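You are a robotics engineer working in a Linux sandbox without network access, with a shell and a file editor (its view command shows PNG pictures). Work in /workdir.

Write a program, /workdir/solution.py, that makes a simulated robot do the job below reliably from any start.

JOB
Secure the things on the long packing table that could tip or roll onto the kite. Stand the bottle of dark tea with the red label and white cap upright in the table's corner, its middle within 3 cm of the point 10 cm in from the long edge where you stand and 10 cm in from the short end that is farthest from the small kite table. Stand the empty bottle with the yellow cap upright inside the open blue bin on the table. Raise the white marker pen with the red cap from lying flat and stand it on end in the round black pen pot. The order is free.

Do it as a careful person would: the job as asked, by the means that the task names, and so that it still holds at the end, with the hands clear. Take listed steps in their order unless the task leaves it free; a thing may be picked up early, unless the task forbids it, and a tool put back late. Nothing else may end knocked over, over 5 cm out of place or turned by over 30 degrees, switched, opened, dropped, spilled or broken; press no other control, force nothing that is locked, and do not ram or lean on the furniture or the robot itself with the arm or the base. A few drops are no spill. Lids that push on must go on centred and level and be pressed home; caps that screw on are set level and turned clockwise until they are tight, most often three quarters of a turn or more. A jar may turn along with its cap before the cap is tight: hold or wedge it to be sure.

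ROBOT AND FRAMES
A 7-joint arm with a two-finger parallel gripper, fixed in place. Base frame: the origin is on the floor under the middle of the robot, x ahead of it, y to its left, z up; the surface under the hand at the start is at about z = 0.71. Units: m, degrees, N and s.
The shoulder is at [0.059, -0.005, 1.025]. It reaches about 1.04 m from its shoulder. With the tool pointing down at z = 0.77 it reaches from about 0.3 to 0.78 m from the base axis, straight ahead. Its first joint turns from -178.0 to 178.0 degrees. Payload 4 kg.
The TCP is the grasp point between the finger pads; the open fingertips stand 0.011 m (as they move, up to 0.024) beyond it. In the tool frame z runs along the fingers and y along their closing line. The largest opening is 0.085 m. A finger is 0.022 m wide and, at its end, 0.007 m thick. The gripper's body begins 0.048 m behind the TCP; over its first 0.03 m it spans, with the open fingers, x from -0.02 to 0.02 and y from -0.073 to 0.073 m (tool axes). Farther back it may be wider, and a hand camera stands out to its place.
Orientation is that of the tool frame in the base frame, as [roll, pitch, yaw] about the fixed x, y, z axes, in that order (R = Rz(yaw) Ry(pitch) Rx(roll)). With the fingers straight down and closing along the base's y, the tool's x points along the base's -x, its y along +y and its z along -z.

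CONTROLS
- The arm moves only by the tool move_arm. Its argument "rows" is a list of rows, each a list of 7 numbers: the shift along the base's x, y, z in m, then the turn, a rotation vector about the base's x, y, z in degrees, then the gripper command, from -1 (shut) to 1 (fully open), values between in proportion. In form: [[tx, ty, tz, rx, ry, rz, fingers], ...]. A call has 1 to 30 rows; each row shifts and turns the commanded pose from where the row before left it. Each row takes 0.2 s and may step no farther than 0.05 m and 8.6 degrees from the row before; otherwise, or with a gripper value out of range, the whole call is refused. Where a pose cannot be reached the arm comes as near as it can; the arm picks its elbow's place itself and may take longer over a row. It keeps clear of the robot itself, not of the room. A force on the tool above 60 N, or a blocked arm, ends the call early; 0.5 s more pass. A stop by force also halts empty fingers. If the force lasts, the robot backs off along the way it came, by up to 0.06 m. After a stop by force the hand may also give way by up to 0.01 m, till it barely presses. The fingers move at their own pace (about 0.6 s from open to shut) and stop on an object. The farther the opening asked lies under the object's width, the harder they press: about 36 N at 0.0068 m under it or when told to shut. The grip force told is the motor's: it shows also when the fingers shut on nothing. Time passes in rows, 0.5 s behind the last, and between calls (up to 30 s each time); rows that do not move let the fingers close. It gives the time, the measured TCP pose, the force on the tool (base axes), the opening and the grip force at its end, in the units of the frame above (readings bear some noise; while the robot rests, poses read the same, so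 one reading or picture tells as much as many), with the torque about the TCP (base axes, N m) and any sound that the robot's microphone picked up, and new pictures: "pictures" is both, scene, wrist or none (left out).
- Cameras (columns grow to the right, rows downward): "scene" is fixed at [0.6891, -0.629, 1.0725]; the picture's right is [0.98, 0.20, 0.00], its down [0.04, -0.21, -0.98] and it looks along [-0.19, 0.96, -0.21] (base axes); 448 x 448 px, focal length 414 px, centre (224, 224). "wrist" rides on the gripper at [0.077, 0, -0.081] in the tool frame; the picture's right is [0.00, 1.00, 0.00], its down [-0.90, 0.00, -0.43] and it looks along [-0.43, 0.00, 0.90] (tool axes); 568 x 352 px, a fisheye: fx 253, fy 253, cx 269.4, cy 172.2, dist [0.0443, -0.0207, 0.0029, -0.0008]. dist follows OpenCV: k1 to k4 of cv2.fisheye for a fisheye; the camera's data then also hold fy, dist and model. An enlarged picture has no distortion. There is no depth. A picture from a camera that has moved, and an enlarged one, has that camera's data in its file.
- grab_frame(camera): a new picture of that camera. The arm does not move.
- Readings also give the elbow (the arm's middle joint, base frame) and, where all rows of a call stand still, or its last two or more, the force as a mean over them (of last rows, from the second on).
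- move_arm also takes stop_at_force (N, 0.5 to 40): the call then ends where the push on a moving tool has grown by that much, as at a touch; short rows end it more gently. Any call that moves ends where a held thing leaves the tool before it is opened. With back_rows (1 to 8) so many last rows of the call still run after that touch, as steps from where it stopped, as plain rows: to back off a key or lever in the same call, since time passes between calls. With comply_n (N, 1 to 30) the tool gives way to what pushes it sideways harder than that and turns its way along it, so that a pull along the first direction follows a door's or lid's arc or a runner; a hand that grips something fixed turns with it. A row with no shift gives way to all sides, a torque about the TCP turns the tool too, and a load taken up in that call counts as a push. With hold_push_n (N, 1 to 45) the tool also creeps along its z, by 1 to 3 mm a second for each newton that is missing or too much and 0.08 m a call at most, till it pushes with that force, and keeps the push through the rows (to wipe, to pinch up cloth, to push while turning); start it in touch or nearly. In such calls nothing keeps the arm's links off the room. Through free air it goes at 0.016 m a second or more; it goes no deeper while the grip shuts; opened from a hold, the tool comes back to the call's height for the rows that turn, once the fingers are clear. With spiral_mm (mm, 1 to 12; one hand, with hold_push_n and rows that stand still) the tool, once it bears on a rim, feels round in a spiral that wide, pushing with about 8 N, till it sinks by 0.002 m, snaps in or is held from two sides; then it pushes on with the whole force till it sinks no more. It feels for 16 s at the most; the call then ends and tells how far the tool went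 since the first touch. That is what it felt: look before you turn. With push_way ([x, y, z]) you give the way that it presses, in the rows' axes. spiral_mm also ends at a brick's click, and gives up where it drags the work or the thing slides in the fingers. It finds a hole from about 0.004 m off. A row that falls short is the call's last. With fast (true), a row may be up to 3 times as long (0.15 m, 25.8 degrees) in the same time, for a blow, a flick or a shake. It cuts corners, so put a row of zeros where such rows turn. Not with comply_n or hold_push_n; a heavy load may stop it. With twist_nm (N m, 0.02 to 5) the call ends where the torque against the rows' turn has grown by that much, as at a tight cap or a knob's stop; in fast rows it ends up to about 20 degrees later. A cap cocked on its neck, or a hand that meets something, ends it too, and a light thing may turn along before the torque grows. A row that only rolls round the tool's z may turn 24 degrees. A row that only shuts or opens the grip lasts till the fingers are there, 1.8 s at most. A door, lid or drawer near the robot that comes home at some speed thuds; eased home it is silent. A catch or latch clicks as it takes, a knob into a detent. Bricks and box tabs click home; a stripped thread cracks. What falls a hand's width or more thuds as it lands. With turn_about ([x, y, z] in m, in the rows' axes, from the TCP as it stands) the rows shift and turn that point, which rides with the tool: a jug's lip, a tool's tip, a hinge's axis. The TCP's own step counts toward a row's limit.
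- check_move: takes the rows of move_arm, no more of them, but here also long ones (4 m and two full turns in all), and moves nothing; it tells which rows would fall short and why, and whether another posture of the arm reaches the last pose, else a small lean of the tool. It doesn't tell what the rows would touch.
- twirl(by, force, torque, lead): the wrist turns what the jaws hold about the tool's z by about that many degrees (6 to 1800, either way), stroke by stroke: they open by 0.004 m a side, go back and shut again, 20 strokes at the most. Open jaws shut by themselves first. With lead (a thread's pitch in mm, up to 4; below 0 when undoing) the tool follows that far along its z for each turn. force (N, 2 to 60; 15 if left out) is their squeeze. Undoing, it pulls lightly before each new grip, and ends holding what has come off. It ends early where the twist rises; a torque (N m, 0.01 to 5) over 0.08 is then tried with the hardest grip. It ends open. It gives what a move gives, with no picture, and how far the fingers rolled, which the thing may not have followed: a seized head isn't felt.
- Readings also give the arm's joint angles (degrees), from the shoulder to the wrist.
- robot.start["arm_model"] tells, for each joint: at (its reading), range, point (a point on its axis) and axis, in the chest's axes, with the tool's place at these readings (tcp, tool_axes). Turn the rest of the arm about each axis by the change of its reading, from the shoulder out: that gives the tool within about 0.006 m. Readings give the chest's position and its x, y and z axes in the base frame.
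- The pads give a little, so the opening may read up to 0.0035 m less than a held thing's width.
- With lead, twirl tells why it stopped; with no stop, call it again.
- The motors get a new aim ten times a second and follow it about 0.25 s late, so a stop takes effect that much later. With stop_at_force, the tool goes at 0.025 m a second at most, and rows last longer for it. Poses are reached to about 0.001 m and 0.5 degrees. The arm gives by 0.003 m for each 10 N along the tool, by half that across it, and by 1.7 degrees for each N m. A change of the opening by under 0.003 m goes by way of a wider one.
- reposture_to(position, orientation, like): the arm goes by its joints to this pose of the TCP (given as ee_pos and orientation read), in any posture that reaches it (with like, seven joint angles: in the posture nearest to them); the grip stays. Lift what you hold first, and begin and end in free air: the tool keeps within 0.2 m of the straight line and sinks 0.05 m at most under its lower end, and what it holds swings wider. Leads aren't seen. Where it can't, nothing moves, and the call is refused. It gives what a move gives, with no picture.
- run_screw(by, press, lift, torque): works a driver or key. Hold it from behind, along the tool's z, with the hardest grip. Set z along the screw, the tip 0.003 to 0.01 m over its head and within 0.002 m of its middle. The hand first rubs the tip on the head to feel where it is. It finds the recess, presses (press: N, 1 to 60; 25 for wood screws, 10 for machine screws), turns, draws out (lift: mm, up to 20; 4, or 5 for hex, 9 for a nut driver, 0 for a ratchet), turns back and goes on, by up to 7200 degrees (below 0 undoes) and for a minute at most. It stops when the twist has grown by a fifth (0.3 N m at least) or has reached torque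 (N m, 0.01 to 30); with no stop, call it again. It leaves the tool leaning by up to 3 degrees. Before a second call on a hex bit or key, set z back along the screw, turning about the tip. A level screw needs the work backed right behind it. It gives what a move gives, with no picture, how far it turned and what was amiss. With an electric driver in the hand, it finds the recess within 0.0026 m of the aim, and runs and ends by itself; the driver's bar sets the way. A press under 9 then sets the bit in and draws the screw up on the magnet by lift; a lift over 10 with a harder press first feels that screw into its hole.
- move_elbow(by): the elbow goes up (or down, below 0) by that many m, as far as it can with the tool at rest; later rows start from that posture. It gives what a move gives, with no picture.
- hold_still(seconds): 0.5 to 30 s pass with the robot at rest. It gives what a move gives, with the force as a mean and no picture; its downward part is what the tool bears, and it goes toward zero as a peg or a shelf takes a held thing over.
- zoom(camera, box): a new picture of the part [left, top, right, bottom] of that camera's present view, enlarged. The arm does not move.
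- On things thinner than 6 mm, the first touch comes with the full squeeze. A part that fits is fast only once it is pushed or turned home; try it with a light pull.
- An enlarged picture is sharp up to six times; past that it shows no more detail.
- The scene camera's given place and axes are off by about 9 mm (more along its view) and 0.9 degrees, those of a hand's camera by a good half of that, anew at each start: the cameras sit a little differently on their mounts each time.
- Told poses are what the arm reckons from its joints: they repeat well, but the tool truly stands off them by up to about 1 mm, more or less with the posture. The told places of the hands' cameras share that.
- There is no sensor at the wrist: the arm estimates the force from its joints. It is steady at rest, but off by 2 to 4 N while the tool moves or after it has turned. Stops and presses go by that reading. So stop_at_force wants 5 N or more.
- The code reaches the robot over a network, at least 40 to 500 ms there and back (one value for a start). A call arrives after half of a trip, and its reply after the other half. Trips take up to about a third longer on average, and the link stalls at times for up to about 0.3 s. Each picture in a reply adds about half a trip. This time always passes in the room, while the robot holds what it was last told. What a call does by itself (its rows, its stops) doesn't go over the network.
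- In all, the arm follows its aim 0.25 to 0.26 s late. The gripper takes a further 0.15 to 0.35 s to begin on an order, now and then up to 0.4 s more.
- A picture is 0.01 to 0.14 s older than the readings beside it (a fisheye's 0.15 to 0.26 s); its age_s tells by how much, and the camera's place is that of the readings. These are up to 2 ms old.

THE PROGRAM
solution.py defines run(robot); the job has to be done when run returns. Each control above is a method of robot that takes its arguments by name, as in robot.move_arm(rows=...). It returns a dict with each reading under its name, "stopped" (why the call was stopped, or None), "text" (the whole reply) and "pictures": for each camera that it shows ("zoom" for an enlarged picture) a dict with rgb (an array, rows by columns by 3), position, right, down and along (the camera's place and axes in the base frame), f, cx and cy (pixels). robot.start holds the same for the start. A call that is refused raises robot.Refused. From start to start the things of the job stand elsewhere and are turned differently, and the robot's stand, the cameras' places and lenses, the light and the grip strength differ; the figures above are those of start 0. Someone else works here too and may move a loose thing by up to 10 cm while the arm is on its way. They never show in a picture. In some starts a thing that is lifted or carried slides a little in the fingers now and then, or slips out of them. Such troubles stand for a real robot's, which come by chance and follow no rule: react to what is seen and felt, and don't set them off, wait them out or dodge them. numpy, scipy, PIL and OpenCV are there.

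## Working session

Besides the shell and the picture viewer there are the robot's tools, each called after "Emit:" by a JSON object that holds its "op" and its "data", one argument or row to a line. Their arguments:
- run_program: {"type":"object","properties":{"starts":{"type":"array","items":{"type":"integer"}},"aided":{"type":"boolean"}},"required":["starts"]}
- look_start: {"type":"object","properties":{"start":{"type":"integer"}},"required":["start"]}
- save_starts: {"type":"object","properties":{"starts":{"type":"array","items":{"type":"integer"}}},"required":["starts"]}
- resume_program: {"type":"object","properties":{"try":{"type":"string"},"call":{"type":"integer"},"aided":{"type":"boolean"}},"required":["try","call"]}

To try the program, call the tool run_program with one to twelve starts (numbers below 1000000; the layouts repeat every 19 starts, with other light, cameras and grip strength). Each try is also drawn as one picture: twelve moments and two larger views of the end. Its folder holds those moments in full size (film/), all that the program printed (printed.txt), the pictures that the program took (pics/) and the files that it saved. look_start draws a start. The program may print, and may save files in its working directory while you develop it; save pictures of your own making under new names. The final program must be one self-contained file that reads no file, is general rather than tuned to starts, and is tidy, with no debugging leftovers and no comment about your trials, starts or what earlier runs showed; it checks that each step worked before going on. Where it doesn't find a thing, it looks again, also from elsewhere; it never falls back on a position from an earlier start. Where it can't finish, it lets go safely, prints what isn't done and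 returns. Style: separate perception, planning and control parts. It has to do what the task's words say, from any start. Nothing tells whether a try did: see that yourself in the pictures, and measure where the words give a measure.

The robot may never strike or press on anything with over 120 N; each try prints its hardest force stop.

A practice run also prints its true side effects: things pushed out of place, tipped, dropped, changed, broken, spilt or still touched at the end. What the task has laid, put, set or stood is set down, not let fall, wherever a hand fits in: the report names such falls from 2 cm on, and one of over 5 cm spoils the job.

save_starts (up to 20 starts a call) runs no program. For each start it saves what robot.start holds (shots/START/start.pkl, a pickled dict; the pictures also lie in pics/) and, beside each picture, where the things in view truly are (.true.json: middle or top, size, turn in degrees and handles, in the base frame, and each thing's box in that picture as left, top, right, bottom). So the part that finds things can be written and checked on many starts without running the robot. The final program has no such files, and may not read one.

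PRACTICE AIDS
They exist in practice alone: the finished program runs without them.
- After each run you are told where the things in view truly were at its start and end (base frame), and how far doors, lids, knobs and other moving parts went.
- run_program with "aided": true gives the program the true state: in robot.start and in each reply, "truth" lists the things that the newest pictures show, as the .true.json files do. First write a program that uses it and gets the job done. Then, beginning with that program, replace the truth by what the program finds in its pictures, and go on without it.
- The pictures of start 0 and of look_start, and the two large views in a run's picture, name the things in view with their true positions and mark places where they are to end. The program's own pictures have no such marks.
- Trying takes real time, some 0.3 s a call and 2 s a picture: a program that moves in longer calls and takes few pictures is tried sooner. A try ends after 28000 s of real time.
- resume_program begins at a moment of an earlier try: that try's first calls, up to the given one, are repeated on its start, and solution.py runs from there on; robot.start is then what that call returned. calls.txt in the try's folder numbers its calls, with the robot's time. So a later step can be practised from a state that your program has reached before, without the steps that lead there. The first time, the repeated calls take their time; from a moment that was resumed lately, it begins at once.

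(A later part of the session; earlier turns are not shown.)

```bash
cd /workdir/dev && cat p4_job.py
```

```text
# ======================================================================================
# The job
# ======================================================================================

class Job:
    """Surveys the table, secures the things one by one and surveys again until all of them hold."""
    ROUNDS, TRIES_PER_STEP = 40, 12
    SAFE_HEIGHT = NOMINAL_TABLE_Z + 0.45

    def __init__(self, robot):
        self.robot = robot
        self.arm = Arm(robot)
        self.mount = np.zeros(6)
        self.scene = None
        self.tries = dict.fromkeys(STEPS, 0)
        self.unsettled = set()   # bottles taken up and not yet set down by hand
        self.failed_grasps = []  # grasps that did not lift the pen

    def work(self):
        """Do the job; returns the steps that are not done."""
        for _ in range(self.ROUNDS):
            try:
                self.survey()
                if self.scene is None or not self.pending():
                    break
                while self.pending():
                    self.secure(self.next_step())
            except Setback as setback:
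                print(f"Looking again, since {setback}.")
                self.withdraw()
        return [step for kind, step in STEPS.items() if self.scene is None or not self.scene.is_secured(kind)]

    def pending(self):
        return [kind for kind in STEPS
                if self.scene.knows(kind) and not self.is_done(kind) and self.tries[kind] < self.TRIES_PER_STEP]

    def is_done(self, kind):
        return self.scene.is_secured(kind) and kind not in self.unsettled

    def next_step(self):
        """Fallen bottles come first, and steps that keep failing last."""
        fewest = min(self.tries[kind] for kind in self.pending())
        kinds = [kind for kind in self.pending() if self.tries[kind] < fewest + 3]
        fallen = [kind for kind in kinds if kind in BOTTLES and not self.scene.things[kind].upright]
        return (fallen or plan_order(self.scene.table, self.scene.things, kinds))[0]

    def secure(self, kind):
        self.tries[kind] += 1
        if kind in CONTAINERS:
            self.inspect(CONTAINERS[kind])
        self.inspect(kind)
        if self.is_done(kind):
            return
        if kind == "pen":
            self.pot_pen()
        elif self.scene.things[kind].upright:
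            self.move_bottle(kind)
        else:
            self.right_bottle(kind)

    def withdraw(self):
        """Get the hand empty and clear of everything."""
        try:
            if self.arm.load is not None:
                self.arm.put_back()
            self.arm.rise(self.SAFE_HEIGHT)
        except Setback as setback:
            print(f"While drawing back, {setback}.")

    # ---- Looking ----

    def look(self, *subjects):
        """A new sight. Things other than the subjects and the load are checked for having been moved."""
        sight = Sight(self.arm.stand_still(1, pictures="wrist"), self.mount, self.arm.load)
        self.scene.notice_moves(sight, subjects + self.held_kinds())
        return sight

    def held_kinds(self):
        return () if self.arm.load is None else (self.arm.load.kind,)

    def go_to(self, pose, opening=FULL_OPENING):
        """Go through free air; empty fingers take the opening on the way."""
        arm = self.arm
        if arm.load is None:
            arm.aim_fingers(opening)
        else:
            opening = arm.opening
        path = plan_transit(self.scene.space(*self.held_kinds()), arm.pose, pose, opening, arm.load)
        arm.travel(path, speed=0.2 if arm.load is None else 0.14)

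    def look_at(self, point, distance, count, *subjects):
        """Close sights of a point, from as many directions."""
        sights = []
        for _ in range(count):
            pose = plan_view(self.scene.space(), point, distance, self.arm.pose, [point - s.eye for s in sights])
            if pose is not None:
                self.go_to(pose)
                sights.append(self.look(*subjects))
        return sights

    def tour(self, turn=0.0):
        """Visit the survey poses, yielding a reading with a picture at each."""
        first, *others = survey_poses(turn)
        self.arm.rise(self.SAFE_HEIGHT)
        self.arm.reposture(first)
        yield self.arm.stand_still(pictures="wrist")
        for pose in others:
            self.arm.travel(arcs([self.arm.pose, pose]))
            yield self.arm.stand_still(1, pictures="wrist")

    def first_survey(self):
        """Calibrate the camera and find the table, turning to other sides if need be."""
        for turn in (0.0, 8.0, -35.0, 40.0):
            readings, enlarged = [], []
            for reading in self.tour(turn):
                box = zoom_box(View(reading["pictures"]["wrist"], np.zeros(6)), survey_aim(turn), 0.25)
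                readings.append(reading)
                enlarged.append(View(self.robot.zoom(camera="wrist", box=box)["pictures"]["zoom"], np.zeros(6)))
            mount, table_z, agreeing = calibrate(enlarged)
            sights = [Sight(reading, mount) for reading in readings]
            table = find_table(sights, table_z)
            if table is not None and (agreeing >= 40 or turn != 0.0):
                self.mount, self.scene = mount, Scene(table)
                return sights
        print("The packing table was not found.")
        return None

    def survey(self):
        """Find all things anew."""
        sights = self.first_survey() if self.scene is None else [Sight(reading, self.mount) for reading in self.tour()]
        if sights is None:
            return
        scene, hints = self.scene, {}
        secured = [kind for kind in STEPS if scene.is_secured(kind)]
        before, scene.things = scene.things, {}
        for kind in NAMES:
            fit, thing = scene.find(kind, sights)
            if thing is not None:
                scene.things[kind] = thing
            if fit < scene.SURE or (kind in secured and not scene.is_secured(kind)):
                hints[kind] = [t.middle for t in (thing, before.get(kind), scene.things.get(CONTAINERS.get(kind))) if t]
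        for kind, points in hints.items():
            self.seek(kind, points + search_points(scene.table))

    def seek(self, kind, points):
        """Look for a thing from close by, at one point after the other."""
        for point in points:
            sights = self.look_at(point, 0.35, 2, kind)
            fit, thing = self.scene.find(kind, sights, point) if sights else (0.0, None)
            if fit > self.scene.SURE:
                self.scene.things[kind] = thing
                return
        self.scene.things.pop(kind, None)
        print(f"The {NAMES[kind]} was not found.")

    def confirm(self, kind, sights):
        """The thing as the sights show it."""
        if not sights or not self.scene.update(kind, sights):
            raise Setback(f"the {NAMES[kind]} was not seen where it was expected")
        return self.scene.things[kind]

    def inspect(self, kind):
        """Measure a thing's place from close above it."""
        for _ in range(3):
            old = self.scene.things[kind]
            stance = self.scene.stance(old)
            if kind in BOTTLES:
                point, distance, count = (old.head, 0.22, 1) if old.upright else (old.middle, 0.32, 2)
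            else:
                point, distance, count = old.middle, 0.4 if kind == "bin" else 0.31, 1 + (stance == "leaning")
            if apart(self.confirm(kind, self.look_at(point, distance, count, kind)).middle, old.middle) < 0.02:
                break

    # ---- Handling ----

    def take(self, kind, grasp):
        """Grip a thing after a last look from just short of it. Returns the grasp as it was made."""
        if grasp is None:
            self.tries[kind] += 2
            raise Setback(f"the hand found no room to grasp the {NAMES[kind]}")
        old = grasp.thing
        self.go_to(grasp.ready, grasp.opening)
        sight = self.look(kind)
        if old.upright or (kind == "pen" and self.scene.stance(old) == "lying" and in_view(sight, old)):
            new = self.confirm(kind, [sight])
            if max(apart(new.head, old.head), apart(new.foot, old.foot)) > 0.012:
                raise Setback(f"the {NAMES[kind]} is no longer where it was")
            grasp = grasp.adjusted(new)
        if self.arm.feel_toward(grasp.pose, grasp.deeper) > 0.006:
            self.arm.follow([grasp.ready], speed=0.06)
            raise Setback(f"the hand met something on its way to the {NAMES[kind]}")
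        self.arm.grip(grasp.thing)
        return grasp

    def lower(self, pose):
        """Lower the load until it bears. Returns whether that was at the height of the pose."""
        return -0.012 < self.arm.feel_toward(pose, beyond=0.015) < 0.025

    def leave_standing(self, kind):
        foot = at_height(in_room(self.arm.load, self.arm.pose).foot, self.scene.table.z)
        self.arm.release()
        self.unsettled.discard(kind)
        self.scene.things[kind] = Thing(kind, foot, UP)

    def right_bottle(self, kind):
        """Stand a fallen bottle up by its cap, or else by its body."""
        plan = plan_righting(self.scene.space(kind), self.scene.table, self.scene.things[kind])
        if plan is None:
            down = self.hoist_bottle(kind)
        else:
            grasp, spot, turn = plan
            path = righting_path(self.take(kind, grasp), spot, turn)
            self.arm.travel(path, speed=0.07, turn_speed=25.0)
            down = path[-1].shifted(-0.005 * UP)
        self.lower(down)
        self.leave_standing(kind)
        self.inspect(kind)

    def hoist_bottle(self, kind):
        """Lift a fallen bottle out and bring it upright over a free spot. Returns the pose to go down to."""
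        arm, scene = self.arm, self.scene
        self.take(kind, plan_body_grasp(scene.space(kind), scene.things[kind], scene.things.get("bin")))
        arm.travel([arm.pose.shifted(0.09 * UP), raised(arm.pose, arm.pose.at[2] + 0.17)], speed=0.05)
        down = plan_free_stand(scene.space(kind), scene.table, arm.load, arm.pose)
        if down is None:
            raise Setback(f"there is no free spot to stand the {NAMES[kind]} on")
        self.go_to(down.shifted(CARRY_GAP * UP))
        return down

    def move_bottle(self, kind):
        arm, scene = self.arm, self.scene
        grasp = self.take(kind, plan_pick(scene.table, scene.things, kind)[1])
        twist = grasp.pose.heading - azimuth(grasp.thing.foot)
        self.unsettled.add(kind)
        arm.travel([arm.pose.shifted(CARRY_GAP * UP)], speed=0.06)
        for _ in range(10):
            self.look()
            space, foot = scene.space(kind), in_room(arm.load, arm.pose).foot
            spot = plan_bottle_spot(space, scene.table, scene.things, kind)
            if spot is None:
                break
            if apart(foot, spot) < 0.006:
                hover = arm.pose
                if self.lower(standing_pose(arm.load, spot, azimuth(spot) + twist)):
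                    self.leave_standing(kind)
                    self.confirm(kind, [self.look(kind)])
                    return
                arm.travel([hover], speed=0.06)
                break
            line = plan_carry(space, scene.table, foot, spot)[1]
            leg = line if apart(foot, spot) < 0.35 else line[:len(line) // 2]
            path = [standing_pose(arm.load, point, azimuth(point) + twist) for point in leg]
            if any(posture(pose) is None for pose in path):
                break
            arm.travel(path, speed=0.12)
        raise Setback(f"the {NAMES[kind]} could not be brought down on its place")

    def pot_pen(self):
        arm, scene = self.arm, self.scene
        grasp = self.take("pen", plan_pick(scene.table, scene.things, "pen", self.failed_grasps)[1])
        as_taken = (self.look(), arm.load)
        try:
            arm.travel([grasp.ready], speed=0.06)
        except Setback:
            self.failed_grasps.append(grasp)
            raise
        for _ in range(3):
            down = self.hover_over_pot(as_taken)
            hover = arm.pose
            if arm.feel_toward(down, beyond=0.008) < 0.02 and self.still_there("pot"):
                self.leave_in_pot()
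                return
            arm.travel([hover], speed=0.06)
        raise Setback("the marker pen did not go into the pot")

    def hover_over_pot(self, as_taken):
        """Bring the pen upright over the pot, with a look at the pot on the way. Returns the pose to go down to."""
        arm, scene = self.arm, self.scene
        down = self.pose_in_pot()
        peek = plan_peek(scene.space("pen"), scene.table, arm.pose, down.shifted(PEN_HOVER * UP), arm.load)
        if peek is not None:
            self.go_to(peek)
            self.confirm("pot", [self.check_held_pen(*as_taken)])
            down = self.pose_in_pot()
        self.go_to(down.shifted(PEN_HOVER * UP))
        self.check_held_pen(*as_taken)
        down = self.pose_in_pot()
        self.go_to(down.shifted(PEN_HOVER * UP))
        return down

    def check_held_pen(self, first_sight, first_load):
        """A new sight, from which the pen's seat in the fingers is taken anew."""
        sight = self.look("pot")
        likeness, load = held_pen(first_sight, sight, first_load)
        if likeness > 0.75:
            self.arm.load = load
        return sight

    def pose_in_pot(self):
        spot = self.scene.things["pot"].foot + POT_FLOOR * UP
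        pose = plan_stand(self.scene.space("pen", "pot"), self.arm.load, spot, self.arm.pose.twist)[1]
        if pose is None:
            raise Setback("the hand found no room at the pen pot")
        return pose

    def leave_in_pot(self):
        """Let go of the pen and see that it stands in the pot."""
        things = self.scene.things
        things["pen"] = in_room(self.arm.load, self.arm.pose)
        self.arm.release()
        fit, pen = pen_in_pot(self.look_at(things["pot"].head, 0.28, 2, "pen"), things["pot"])
        if fit < Scene.PLAUSIBLE:
            raise Setback("the marker pen was not seen in the pot")
        things["pen"] = pen

    def still_there(self, kind):
        """False if a new look shows that the thing has gone from its place."""
        sight, thing = self.look(kind), self.scene.things[kind]
        return not in_view(sight, thing) or refine([sight], thing, self.scene.stance(thing))[0] > self.scene.PLAUSIBLE


def run(robot):
    job = Job(robot)
    try:
        undone = job.work()
    finally:
        job.withdraw()
    for step in undone:
        print(f"Not done: {step}.")
    if not undone:
        print("Both bottles and the pen stand in their places.")
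```

```bash
cd /workdir/dev && cat p1c_scene.py p2_plan.py
```

```text
class Scene:
    """What is known of the table and the things on it."""
    SURE, PLAUSIBLE = 0.4, 0.3

    def __init__(self, table):
        self.table = table
        self.things = {}

    def space(self, *without):
        return space_without(self.table, self.things, *without)

    def stance(self, thing):
        if thing.kind in CONTAINERS.values() or (thing.kind in BOTTLES and thing.upright):
            return "standing"
        flat = abs(thing.elevation) < 2 and thing.foot[2] < self.table.z + OUTLINES[thing.kind][0][1] + 0.001
        return "lying" if flat else "leaning"

    def find(self, kind, sights, near=None):
        """(fit, thing) for the best placing in whatever stance; the usual stance is preferred."""
        def in_stance(stance):
            return search(sights, self.table, kind, stance, near, 0.22)

        usual = in_stance("lying" if kind == "pen" else "standing")
        if kind == "pen" and "pot" in self.things:
            usual = best_of(usual, pen_in_pot(sights, self.things["pot"]))
        if kind in CONTAINERS.values() or usual[0] > (self.SURE if kind == "pen" else 0.8):
            return usual
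        lying, leaning = in_stance("lying"), in_stance("leaning")
        fit, thing = leaning if leaning[0] > lying[0] + 0.05 else lying
        return (fit, thing) if fit > usual[0] + 0.12 and thing.elevation < 80 else usual

    def update(self, kind, sights):
        """Find a thing again where it was or near by. Returns whether it was found."""
        old = self.things[kind]
        stance = self.stance(old)
        fit, thing = refine(sights, old, stance)
        if fit < 0.8 or stance == "leaning":
            other_fit, other = self.find(kind, sights, old.middle)
            if other_fit > fit + (-0.12 if stance == "leaning" and other and other.upright else 0.12):
                fit, thing = other_fit, other
        if fit > self.PLAUSIBLE:
            self.things[kind] = thing
        return fit > self.PLAUSIBLE

    def notice_moves(self, sight, without):
        """Take note of things that the sight clearly shows somewhere else."""
        for kind, old in self.things.items():
            stance = self.stance(old)
            if kind in without or stance == "leaning" or not in_view(sight, old):
                continue
            fit = fit_of([sight], kind, old.foot[None], old.axis[None], 0.005)[0]
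            if fit < (0.55 if kind == "bin" else 0.2):
                other_fit, other = search([sight], self.table, kind, stance, old.middle)
                if other_fit > max(0.45, fit + 0.3):
                    self.things[kind] = other

    def knows(self, kind):
        """Whether the thing and the container it belongs in have been found."""
        return kind in self.things and CONTAINERS.get(kind, kind) in self.things

    def is_secured(self, kind):
        if not self.knows(kind):
            return False
        thing = self.things[kind]
        if kind == "tea":
            return thing.upright and apart(thing.foot, self.table.corner_spot) < 0.022
        container = self.things[CONTAINERS[kind]]
        if kind == "pen":
            return abs(thing.elevation) > 50 and apart(thing.middle, container.foot) < POT_RADIUS
        return thing.upright and over_bin(thing.foot, container)


# ======================================================================================
# Planning
# ======================================================================================

def fingertip_reach(opening):
    """How far the fingertips stand beyond the TCP; the linkage pushes them out as they shut."""
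    return float(np.sqrt(0.0571 ** 2 - (opening / 2 - 0.0053) ** 2)) - 0.0323


def posture(pose):
    """Approximate joint angles, elbow and wrist of the elbow-up posture; None if out of reach."""
    axes = pose.axes
    wrist = pose.at - WRIST_TO_TCP * axes[:, 2]
    span = np.linalg.norm(wrist - SHOULDER)
    if not 0.28 < span < UPPER_ARM + FOREARM - 0.005 or apart(wrist, SHOULDER) < 0.17:
        return None
    outward = level(azimuth(wrist))
    sideways = np.cross(UP, outward)
    bend = np.arccos((span ** 2 - UPPER_ARM ** 2 - FOREARM ** 2) / (2 * UPPER_ARM * FOREARM))
    pitch = np.arccos((wrist - SHOULDER)[2] / span) - np.arctan2(FOREARM * np.sin(bend), UPPER_ARM + FOREARM * np.cos(bend))
    elbow = SHOULDER + UPPER_ARM * (np.sin(pitch) * outward + np.cos(pitch) * UP)
    forearm = unit(wrist - elbow)
    hinge = np.cross(forearm, axes[:, 2])
    joints = [azimuth(wrist), np.degrees(pitch), 0.0, np.degrees(bend),
              np.degrees(np.arctan2(np.cross(hinge, sideways) @ forearm, hinge @ sideways)),
              angle_between(forearm, axes[:, 2]),
              np.degrees(np.arctan2(hinge @ axes[:, 0], -hinge @ axes[:, 1]))]
    return np.array(joints), elbow, wrist


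def strain(pose):
    """0 for a comfortable pose, growing toward the joints' ends, infinite beyond them."""
    found = posture(pose)
    if found is None:
        return np.inf
    q = np.abs(found[0])
    room = np.array([q[3] - 12, 140 - q[3], 150 - q[4], q[5] - 12, 113 - q[5], 165 - q[6]])
    return np.inf if room.min() < 0 else float(np.sum(np.clip(1 - room / 25, 0, None) ** 2))


def hand_boxes(opening):
    """Boxes (middles, half sizes) that enclose the hand, in the tool frame."""
    tip, side = fingertip_reach(opening), opening / 2
    knuckle = 0.055 + 0.018 * opening / FULL_OPENING
    spans = np.array([
        [(-0.011, 0.011), (-side - 0.012, side + 0.012), (tip - 0.04, tip)],
        [(-0.02, 0.02), (-side - 0.03, side + 0.03), (-0.05, tip - 0.038)],
        [(-0.02, 0.02), (-knuckle, knuckle), (-0.10, -0.045)],
        [(-0.045, 0.045), (-0.045, 0.045), (-0.26, -0.078)],
        [(-0.062, 0.0), (-0.03, 0.03), (-0.135, -0.078)],
        [(0.0, 0.102), (-0.018, 0.018), (-0.125, -0.073)],
        [(0.0, 0.085), (-0.048, 0.048), (-0.175, -0.135)]])
    return spans.mean(axis=2), np.diff(spans, axis=2)[..., 0] / 2


def distance_to_segment(points, a, b):
    share = np.clip((points - a) @ (b - a) / ((b - a) @ (b - a)), 0, 1)
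    return np.linalg.norm(points - a - share[:, None] * (b - a), axis=1)


class Space:
    """Clearances between the arm and the table with the given things on it."""
    CORNERS = np.array(list(itertools.product((-1, 1), repeat=3)))

    def __init__(self, table_z, things):
        self.table_z = table_z
        self.points = np.concatenate([t.surface() for t in things] + [np.zeros((1, 3))])

    def clearance(self, pose, opening=FULL_OPENING, load=None):
        """Least gap of hand and forearm; fingers may near the table. A load (in the tool frame) needs half as much."""
        found = posture(pose)
        if found is None:
            return -1.0
        _, elbow, wrist = found
        swivels = Rotation.from_rotvec(np.outer([-65, 0, 65], unit(wrist - SHOULDER)), degrees=True)
        axes = pose.axes
        middles, halves = hand_boxes(opening)
        local = (self.points - pose.at) @ axes
        outside = np.clip(np.abs(local[:, None] - middles) - halves, 0, None)
        corners = middles[2:, None] + halves[2:, None] * self.CORNERS
        gaps = [np.sqrt((outside ** 2).sum(axis=2).min()),
                min(distance_to_segment(self.points, wrist + e, wrist).min() for e in swivels.apply(elbow - wrist)) - 0.055,
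                (corners @ axes[2]).min() + pose.at[2] - self.table_z,
                wrist[2] - 0.07 - self.table_z]
        if load is not None:
            gaps.append(2 * (distance_to_segment(local, load.foot, load.head).min() - OUTLINES[load.kind][0][1]))
        return float(min(gaps))

    def room_at(self, spot):
        """The gap round a bottle that stands on the spot."""
        return float(np.linalg.norm(self.points[:, :2] - spot[:2], axis=1).min()) - BOTTLE_RADIUS


def blend(a, b, share, arc=False):
    """The pose part of the way from a to b, on a straight line or an arc round the shoulder."""
    def mix(u, v):
        return u + share * (v - u)
    at = mix(a.at, b.at)
    if arc:
        reach = mix(apart(a.at, SHOULDER), apart(b.at, SHOULDER))
        at = at_height(SHOULDER + reach * level(mix(azimuth(a.at), azimuth(b.at))), at[2])
    return Pose(at, azimuth(at) + mix(a.twist, b.twist), mix(a.lean, b.lean), mix(a.roll, b.roll))


def arcs(poses):
    """Closely spaced poses along arcs through the given ones, without the first."""
    path = []
    for a, b in zip(poses, poses[1:]):
        turn = max(abs(a.twist - b.twist), abs(a.lean - b.lean))
        count = int(max(np.linalg.norm(a.at - b.at) / 0.025, turn / 8)) + 1
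        path += [blend(a, b, (i + 1) / count, arc=True) for i in range(count)]
    return path


def raised(pose, z):
    """The pose taken up to a height and drawn in as far as the arm's reach demands."""
    high = replace(pose, at=at_height(pose.at, max(z, pose.at[2])))
    options = [high.shifted(-back * level(azimuth(pose.at))) for back in np.arange(0, 0.25, 0.015)]
    return next((p for p in options if strain(p) < 0.6), min(options, key=strain))


def plan_transit(space, start, goal, opening=FULL_OPENING, load=None):
    """A path through free air: direct where that is clear, else over the top of everything."""
    top = space.table_z + BOTTLE_HEIGHT + 0.08 + (0.0 if load is None else 0.6 * load.length)

    def ways_up(pose):
        over = raised(pose, top)
        easy = Pose(at_height(SHOULDER + 0.5 * level(azimuth(pose.at)), top), pose.heading)
        nudged, lifted, even = (raised(pose, z) for z in (pose.at[2] + 0.025, pose.at[2] + 0.08, max(start.at[2], goal.at[2])))
        return [], [nudged], [lifted], [even], [over], [easy], [over, easy], [lifted, easy]

    routes = [up + down[::-1] for up, down in itertools.product(ways_up(start), ways_up(goal))]
    paths = sorted((arcs([start, *vias, goal]) for vias in routes), key=len)
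    wanted = min(0.05 if load is None else 0.03, *(space.clearance(p, opening, load) - 0.004 for p in (start, goal)))
    best, best_gap = None, 0.004
    for path in paths:
        if any(np.isinf(strain(p)) for p in path[2:]):
            continue
        gap = np.inf
        for pose in path:
            gap = min(gap, space.clearance(pose, opening, load))
            if gap <= best_gap < wanted:
                break
        if gap >= wanted:
            return path
        if gap > best_gap:
            best, best_gap = path, gap
    return best


def crowding(gap):
    """Cost of passing things at the given gap."""
    return np.inf if gap < 0.005 else 4 * max(0.0, 1 - gap / 0.045) ** 2


def survey_poses(turn):
    """Poses that show the table within reach from different sides, heights and turns of the hand."""
    stations = ((35, 0.47, 0.54, 0, 25), (8, 0.56, 0.49, 55, 25), (36, 0.6, 0.39, 100, 5), (70, 0.52, 0.49, -55, 18))
    return [Pose(at_height(SHOULDER + reach * level(side + turn), NOMINAL_TABLE_Z + height), side + turn + twist, lean)
            for side, reach, height, twist, lean in stations]


def survey_aim(turn):
    """The point of the table that all survey poses show."""
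    return at_height(SHOULDER + 0.69 * level(38.0 + turn), NOMINAL_TABLE_Z)


def search_points(table):
    """Points that cover the part of the table within reach."""
    points = [table.corner + a * table.along + b * table.inward for a in np.arange(0.15, 1.2, 0.28) for b in (0.14, 0.42)]
    return [point for point in points if apart(point, SHOULDER) < 0.95]


def plan_view(space, target, distance, near, avoid=()):
    """A pose from which the camera sees the target from above, clear of the fingers."""
    options = []
    for twist, lean, extra in itertools.product(range(-120, 121, 30), range(-10, 51, 10), (0.0, 0.06, 0.12)):
        pose = Pose(target, azimuth(target) + twist, lean)
        sight = pose.axes @ unit(np.array([-0.25, 0.0, 1.0]))
        pose = pose.shifted(-(distance + extra) * sight - pose.axes @ CAMERA_IN_TOOL)
        cost = strain(pose) + (angle_between(sight, -UP) / 20) ** 2 + abs(pose.twist - near.twist) / 200 + 8 * extra
        cost += sum(5 * max(0.0, 1 - angle_between(sight, other) / 25) for other in avoid)
        options.append((cost, pose))
    options.sort(key=lambda option: option[0])
    return next((p for cost, p in options if np.isfinite(cost) and space.clearance(p) > 0.04), None)


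def cheapest(options):
    """The (cost, plan) of least cost; the plan is None if none is feasible."""
    return min((option for option in options if np.isfinite(option[0])), key=lambda option: option[0], default=(np.inf, None))


@dataclass(frozen=True)
class Grasp:
    thing: Thing
    pose: Pose           # where the fingers shut
    ready: Pose          # where the hand waits, just short of that
    opening: float       # of the fingers on the way in
    deeper: float = 0.0  # how much lower the hand goes if nothing stops it

    def adjusted(self, thing):
        """The same grasp for a slightly different place of the thing."""
        turn = 0.0 if thing.upright else wrap(bearing(thing.axis) - bearing(self.thing.axis))

        def along(pose):
            offset = Rotation.from_euler("z", turn, degrees=True).apply(pose.at - self.thing.head)
            return replace(pose, at=thing.head + offset, heading=pose.heading + turn)
        return replace(self, thing=thing, pose=along(self.pose), ready=along(self.ready))


def cap_pose(bottle, heading, lean):
    """The tool pose in which the pads cover the bottle's cap."""
    pose = Pose(bottle.head - CAP_HEIGHT / 2 * bottle.axis, heading, lean)
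    return pose.advanced(-0.008)


def plan_cap_grasp(space, bottle, spot, lift):
    """(cost, grasp): hold an upright bottle by its cap, in a way that also serves at the spot where it goes."""
    opening, best = 0.07, (np.inf, None)
    for twist, lean in itertools.product(range(-90, 91, 15), range(0, 56, 5)):
        pose = cap_pose(bottle, azimuth(bottle.foot) + twist, lean)
        down = cap_pose(replace(bottle, foot=spot), azimuth(spot) + twist, lean)
        ready = pose.advanced(-BACK_OFF)
        cost = abs(twist) / 90 + lean / 40
        cost += max(strain(p) for p in (pose, ready, pose.shifted(lift * UP), down, down.shifted(lift * UP)))
        if cost < best[0]:
            cost += crowding(min(space.clearance(p, opening) for p in (pose, ready, down)))
            best = cheapest([best, (cost, Grasp(bottle, pose, ready, opening))])
    return best


def standing_pose(load, spot, heading):
    """The tool pose with the given heading in which the load stands upright on the spot."""
    x, y, z = load.axis
    pose = Pose(spot, heading, np.degrees(np.arctan2(x, -z)), -np.degrees(np.arcsin(y)))
    return pose.shifted(-pose.axes @ load.foot)


def plan_carry(space, table, start, goal):
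    """(risk, places) for a bottle's foot from start to goal: low above the table, round things or else over them."""
    tops = cKDTree(space.points[:, :2])
    room = [max(space.room_at(end) - 0.003, 0.002) for end in (start, goal)]
    direct = goal - start
    side = np.cross(UP, level(bearing(direct)))
    options = []
    for share, offset in itertools.product((0.1, 0.3, 0.5, 0.7, 0.9), np.arange(-0.3, 0.31, 0.03)):
        via = start + share * direct + offset * side
        legs = [np.linspace(a, b, int(apart(a, b) / 0.01) + 2) for a, b in ((start, via), (via, goal))]
        line = np.concatenate([legs[0], legs[1][1:]])
        steps = np.r_[0, np.linalg.norm(np.diff(line[:, :2], axis=0), axis=1)]
        gone = np.cumsum(steps)
        reach = BOTTLE_RADIUS + np.minimum(0.025, np.minimum(room[0] + gone / 3, room[1] + (gone[-1] - gone) / 3))
        heights = np.array([space.points[i, 2].max(initial=table.z) for i in tops.query_ball_point(line[:, :2], reach)])
        heights = np.r_[max(heights[0] + CARRY_GAP, start[2]), heights[1:] + CARRY_GAP]
        heights = np.minimum(np.maximum.accumulate(heights), np.maximum.accumulate(heights[::-1])[::-1])
        line[:, 2] = (heights - 3 * np.clip(np.abs(gone[:, None] - gone) - 0.01, 0, None)).max(axis=1)
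        radius = np.linalg.norm(line[:, :2] - SHOULDER[:2], axis=1)
        risk = ((line[:, 2] - table.z) / CARRY_GAP) ** 2 + 200 * np.clip(0.09 - table.margin(line), 0, None)
        risk += 40 * np.clip(reach + 0.03 - tops.query(line[:, :2])[0], 0, None)
        risk += 1000 * np.clip(radius - max(radius[0], radius[-1], 0.65), 0, None)
        options.append((float(risk @ steps), line))
    return cheapest(options)


def plan_bottle_spot(space, table, things, kind):
    """Where the bottle is to stand; None while something is in the way."""
    if kind == "empty":
        middle = things["bin"].foot + BIN_FLOOR * UP
        spots = [middle + shift * things["bin"].axis for shift in (0.0, -0.025, 0.025, -0.05, 0.05)]
    else:
        middle = table.corner_spot
        spots = [middle, *circle(middle, UP, 0.007, 12), *circle(middle, UP, 0.014, 12)]
    return cheapest((apart(spot, middle) - 2 * min(space.room_at(spot), 0.018), spot)
                    for spot in spots if space.room_at(spot) > 0.005)[1]


def plan_stand(space, load, spot, twist, opening=PEN_OPENING):
    """(cost, pose) of the best way to lower the load upright on the spot and to draw back."""
    best = (np.inf, None)
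    for turn in range(-165, 166, 15):
        pose = standing_pose(load, spot, azimuth(spot) + turn)
        poses = (pose, pose.shifted(PEN_HOVER / 2 * UP), pose.shifted(PEN_HOVER * UP), pose.advanced(-BACK_OFF))
        cost = max(strain(p) for p in poses) + abs(pose.twist - twist) / 150
        if cost < best[0]:
            cost += crowding(min(space.clearance(p, opening) for p in poses) - 0.005)
            best = cheapest([best, (cost, pose)])
    return best


def pen_poses(held, table_z, way, slant, roll):
    """(grip pose, ready pose) near the head of a pen; the camera is over its free end for way 1."""
    grip = held.head - PEN_GRIP * held.axis
    pose = Pose(grip, bearing(-way * held.axis), way * (slant - held.elevation), roll)
    axes = pose.axes
    tip = np.array([-0.011 * np.clip(pose.lean / 40, -1, 1), 0.0, fingertip_reach(2 * PEN_RADIUS)])
    corner_drop = abs(axes[2, 0]) * (0.011 - abs(tip[0])) + abs(axes[2, 1]) * (PEN_RADIUS + 0.007)
    sink = min(grip[2] - table_z, 0.015) - 0.0015 - corner_drop
    plunge = replace(pose, lean=0.0).axes[:, 2]
    pose = pose.shifted(plunge * sink / -plunge[2] - axes @ tip)
    return pose, pose.shifted(-0.045 * plunge)


def plan_pen_grasp(space, space_at_pot, pen, spot, failed):
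    """(cost, grasp): hold the pen near one end with the hand aslant, so that it can be turned upright.
    Where the hand can't line up with the pen, it comes in askew and the shutting fingers swing the pen round.
    Grasps unlike the failed ones are preferred."""
    best = (np.inf, None)
    for skew, way, slant, ended in itertools.product((0, -20, 20, -40, 40), (1, -1), (40, 30, 50, 20, 10, 0), (pen, pen.reversed)):
        axis = Rotation.from_euler("z", skew, degrees=True).apply(ended.axis)
        held = Thing("pen", ended.head - PEN_GRIP * ended.axis - (PEN_LENGTH - PEN_GRIP) * axis, axis)
        stand_cost = None
        for roll in (0, -5, 5, -10, 10, -15, 15) if skew == 0 else (0,):
            cost = (roll / 10) ** 2 + abs(skew) / 10 + abs(slant - 40) / 40 + 0.5 * (way < 0) + 0.1 * (ended is not pen)
            cost += abs(roll * held.elevation) / 20
            if cost >= best[0]:
                continue
            poses = pen_poses(held, space.table_z, way, slant, roll)
            cost += max(strain(p) for p in poses)
            cost += sum(0.6 * ramp(angle_between(pen.axis @ poses[0].axes, g.thing.axis @ g.pose.axes), 25, 0) for g in failed)
            if cost >= best[0]:
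                continue
            opening = (PEN_OPENING if abs(roll) < 8 else 0.032) + 0.0005 * abs(skew)
            load = in_tool(held, poses[0])
            cost += crowding(min(space.clearance(p, opening, load if skew else None) for p in poses)) / 2
            if cost >= best[0]:
                continue
            if stand_cost is None:
                stand_cost = plan_stand(space_at_pot, load, spot, poses[0].twist)[0]
            best = cheapest([best, (cost + stand_cost, Grasp(pen, *poses, opening))])
    return best


def plan_peek(space, table, start, hover, load):
    """A pose beside the pot, on the way to hovering over it, from which the held pen doesn't hide it."""
    options = []
    for side, lean, rise in itertools.product((-0.07, 0.07), (-20, -10, 0), (0.0, 0.06, 0.12)):
        pose = replace(hover, lean=lean, roll=0.0).shifted(side * level(hover.heading + 90.0) + rise * UP)
        cost = strain(pose) + crowding(space.clearance(pose, 2 * PEN_RADIUS, load) - 0.01) + abs(lean - hover.lean) / 100
        cost += 3 * apart(pose.at, start.at) + 8 * rise + 30 * max(0.0, 0.12 - table.margin(in_room(load, pose).middle))
        options.append((cost, pose))
    return cheapest(options)[1]


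def righting_path(grasp, spot, turn):
    """Poses that raise a fallen bottle about the edge of its foot and bring it to stand on the spot."""
    bottle, path = grasp.thing, []
    load = in_tool(bottle, grasp.pose)
    final_lean = standing_pose(load, spot, 0.0).lean
    ground = bottle.foot - BOTTLE_RADIUS * np.cos(np.radians(bottle.elevation)) * UP
    for share in np.linspace(0, 1, 16)[1:]:
        rise = min(1.0, 1.3 * share)
        elevation = np.radians(bottle.elevation + rise * (90 - bottle.elevation))
        foot = ground + share ** 2 * (spot - ground) + (BOTTLE_RADIUS * np.cos(elevation) + 0.005 * rise) * UP
        pose = Pose(foot, grasp.pose.heading + turn * share ** 2, grasp.pose.lean + rise * (final_lean - grasp.pose.lean))
        path.append(pose.shifted(-pose.axes @ load.foot))
    return path


def plan_righting(space, table, bottle):
    """(grasp, spot, turn) by which a fallen or leaning bottle is stood up near its foot."""
    ground = at_height(bottle.foot, table.z + BIN_FLOOR / 2)
    spots = [ground, *(spot for radius in (0.02, 0.04, 0.07, 0.12) for spot in circle(ground, UP, radius, 12))]
    spots.sort(key=lambda s: apart(s, ground) - 3 * min(space.room_at(s), 0.02) - 3 * min(table.margin(s), 0.07))
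    opening, best = 0.06, (np.inf, None)
    for spot, way, slant, turn in itertools.product(spots[:3], (1, -1), range(0, 91, 10), range(-180, 181, 30)):
        pose = cap_pose(bottle, bearing(-way * bottle.axis), way * (slant - bottle.elevation))
        cost = strain(pose) + abs(turn) / 120 + abs(slant - 45 - bottle.elevation / 2) / 40
        if cost >= best[0]:
            continue
        grasp = Grasp(bottle, pose, pose.advanced(-BACK_OFF), opening)
        path = righting_path(grasp, spot, turn)
        path = [grasp.ready, pose, *path, path[-1].advanced(-BACK_OFF)]
        cost += max(strain(p) for p in path)
        if cost < best[0] and np.abs(np.diff([p.twist for p in path])).max() < 90:
            cost += crowding(min(space.clearance(p, opening) for p in path))
            load = in_tool(bottle, pose)
            scrapes = np.clip([0.01 - space.clearance(p, opening, load) for p in path[1:-1]], 0, None)
            best = cheapest([best, (cost + 50 * scrapes.sum(), (grasp, spot, turn))])
    return best[1]


def plan_free_stand(space, table, load, start):
    """The tool pose that stands a held bottle on a free spot of the table near by, or None."""
    spots = [table.corner + a * table.along + b * table.inward for a in np.arange(0.1, 1.0, 0.05) for b in (0.1, 0.15, 0.2)]
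    spots = [spot for spot in spots if space.room_at(spot) > 0.04 and 0.38 < apart(spot, SHOULDER) < 0.72]
    stands = [plan_stand(space, load, spot, start.twist, FULL_OPENING) for spot in spots]
    return cheapest((cost + 3 * apart(spot, start.at), pose) for spot, (cost, pose) in zip(spots, stands))[1]


def plan_body_grasp(space, bottle, box):
    """A grasp from above round a fallen bottle's body, or None. In the bin the hand has to keep to its middle line."""
    confined = box is not None and over_bin(bottle.middle, box)
    guide = Thing("bin", box.foot, box.axis * np.sign(box.axis @ bottle.axis)) if confined else bottle
    across = level(bearing(guide.axis) + 90.0)
    opening, best = 0.08, (np.inf, None)
    for station, rise, lean, roll in itertools.product(
            np.arange(0.05, 0.16, 0.01), np.arange(0.009, 0.034, 0.003), (0, -15, 15, -30, 30), (0, -8, 8, -16, 16)):
        point = bottle.foot + station * bottle.axis
        aside = (point - guide.foot) @ across
        pose = Pose(point - aside * across, bearing(guide.axis), lean, roll).advanced(-rise)
        cost = (aside / 0.008) ** 2 + (rise / 0.02) ** 2 + abs(station - 0.1) / 0.04 + abs(lean) / 30 + abs(roll) / 10
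        if abs(aside) < 0.02 and cost < best[0]:
            ready = pose.advanced(-0.08)
            cost += max(strain(pose), strain(ready)) + crowding(space.clearance(pose, opening - 0.006)) / 2
            best = cheapest([best, (cost, Grasp(bottle, pose, ready, opening, rise - 0.001))])
    return best[1]


def space_without(table, things, *kinds):
    return Space(table.z, [thing for kind, thing in things.items() if kind not in kinds])


def plan_pick(table, things, kind, failed=()):
    """(cost, grasp, the thing at its goal) for one step of the job."""
    thing, space = things[kind], space_without(table, things, kind)
    if kind == "pen":
        spot = things["pot"].foot + POT_FLOOR * UP
        cost, grasp = plan_pen_grasp(space, space_without(table, things, "pen", "pot"), thing, spot, failed)
        return cost, grasp, Thing(kind, spot, UP)
    spot = plan_bottle_spot(space, table, things, kind)
    if spot is None:
        return np.inf, None, thing
    foot = at_height(thing.foot, table.z)
    risk, line = plan_carry(space, table, foot, spot)
    cost, grasp = plan_cap_grasp(space, Thing(kind, foot, UP), spot, line[:, 2].max() - table.z)
    return cost + risk / 3, grasp, Thing(kind, spot, UP)


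def plan_order(table, things, kinds):
    """The order of the steps in which the things are least in each other's way."""
    goals = {kind: plan_pick(table, things, kind)[2] for kind in kinds}

    @functools.cache
    def cost(kind, done):
        return min(plan_pick(table, {**things, **{k: goals[k] for k in done}}, kind)[0], 100.0 - 10 * len(done))

    return min(itertools.permutations(kinds), key=lambda order: sum(cost(k, frozenset(order[:i])) for i, k in enumerate(order)))
```

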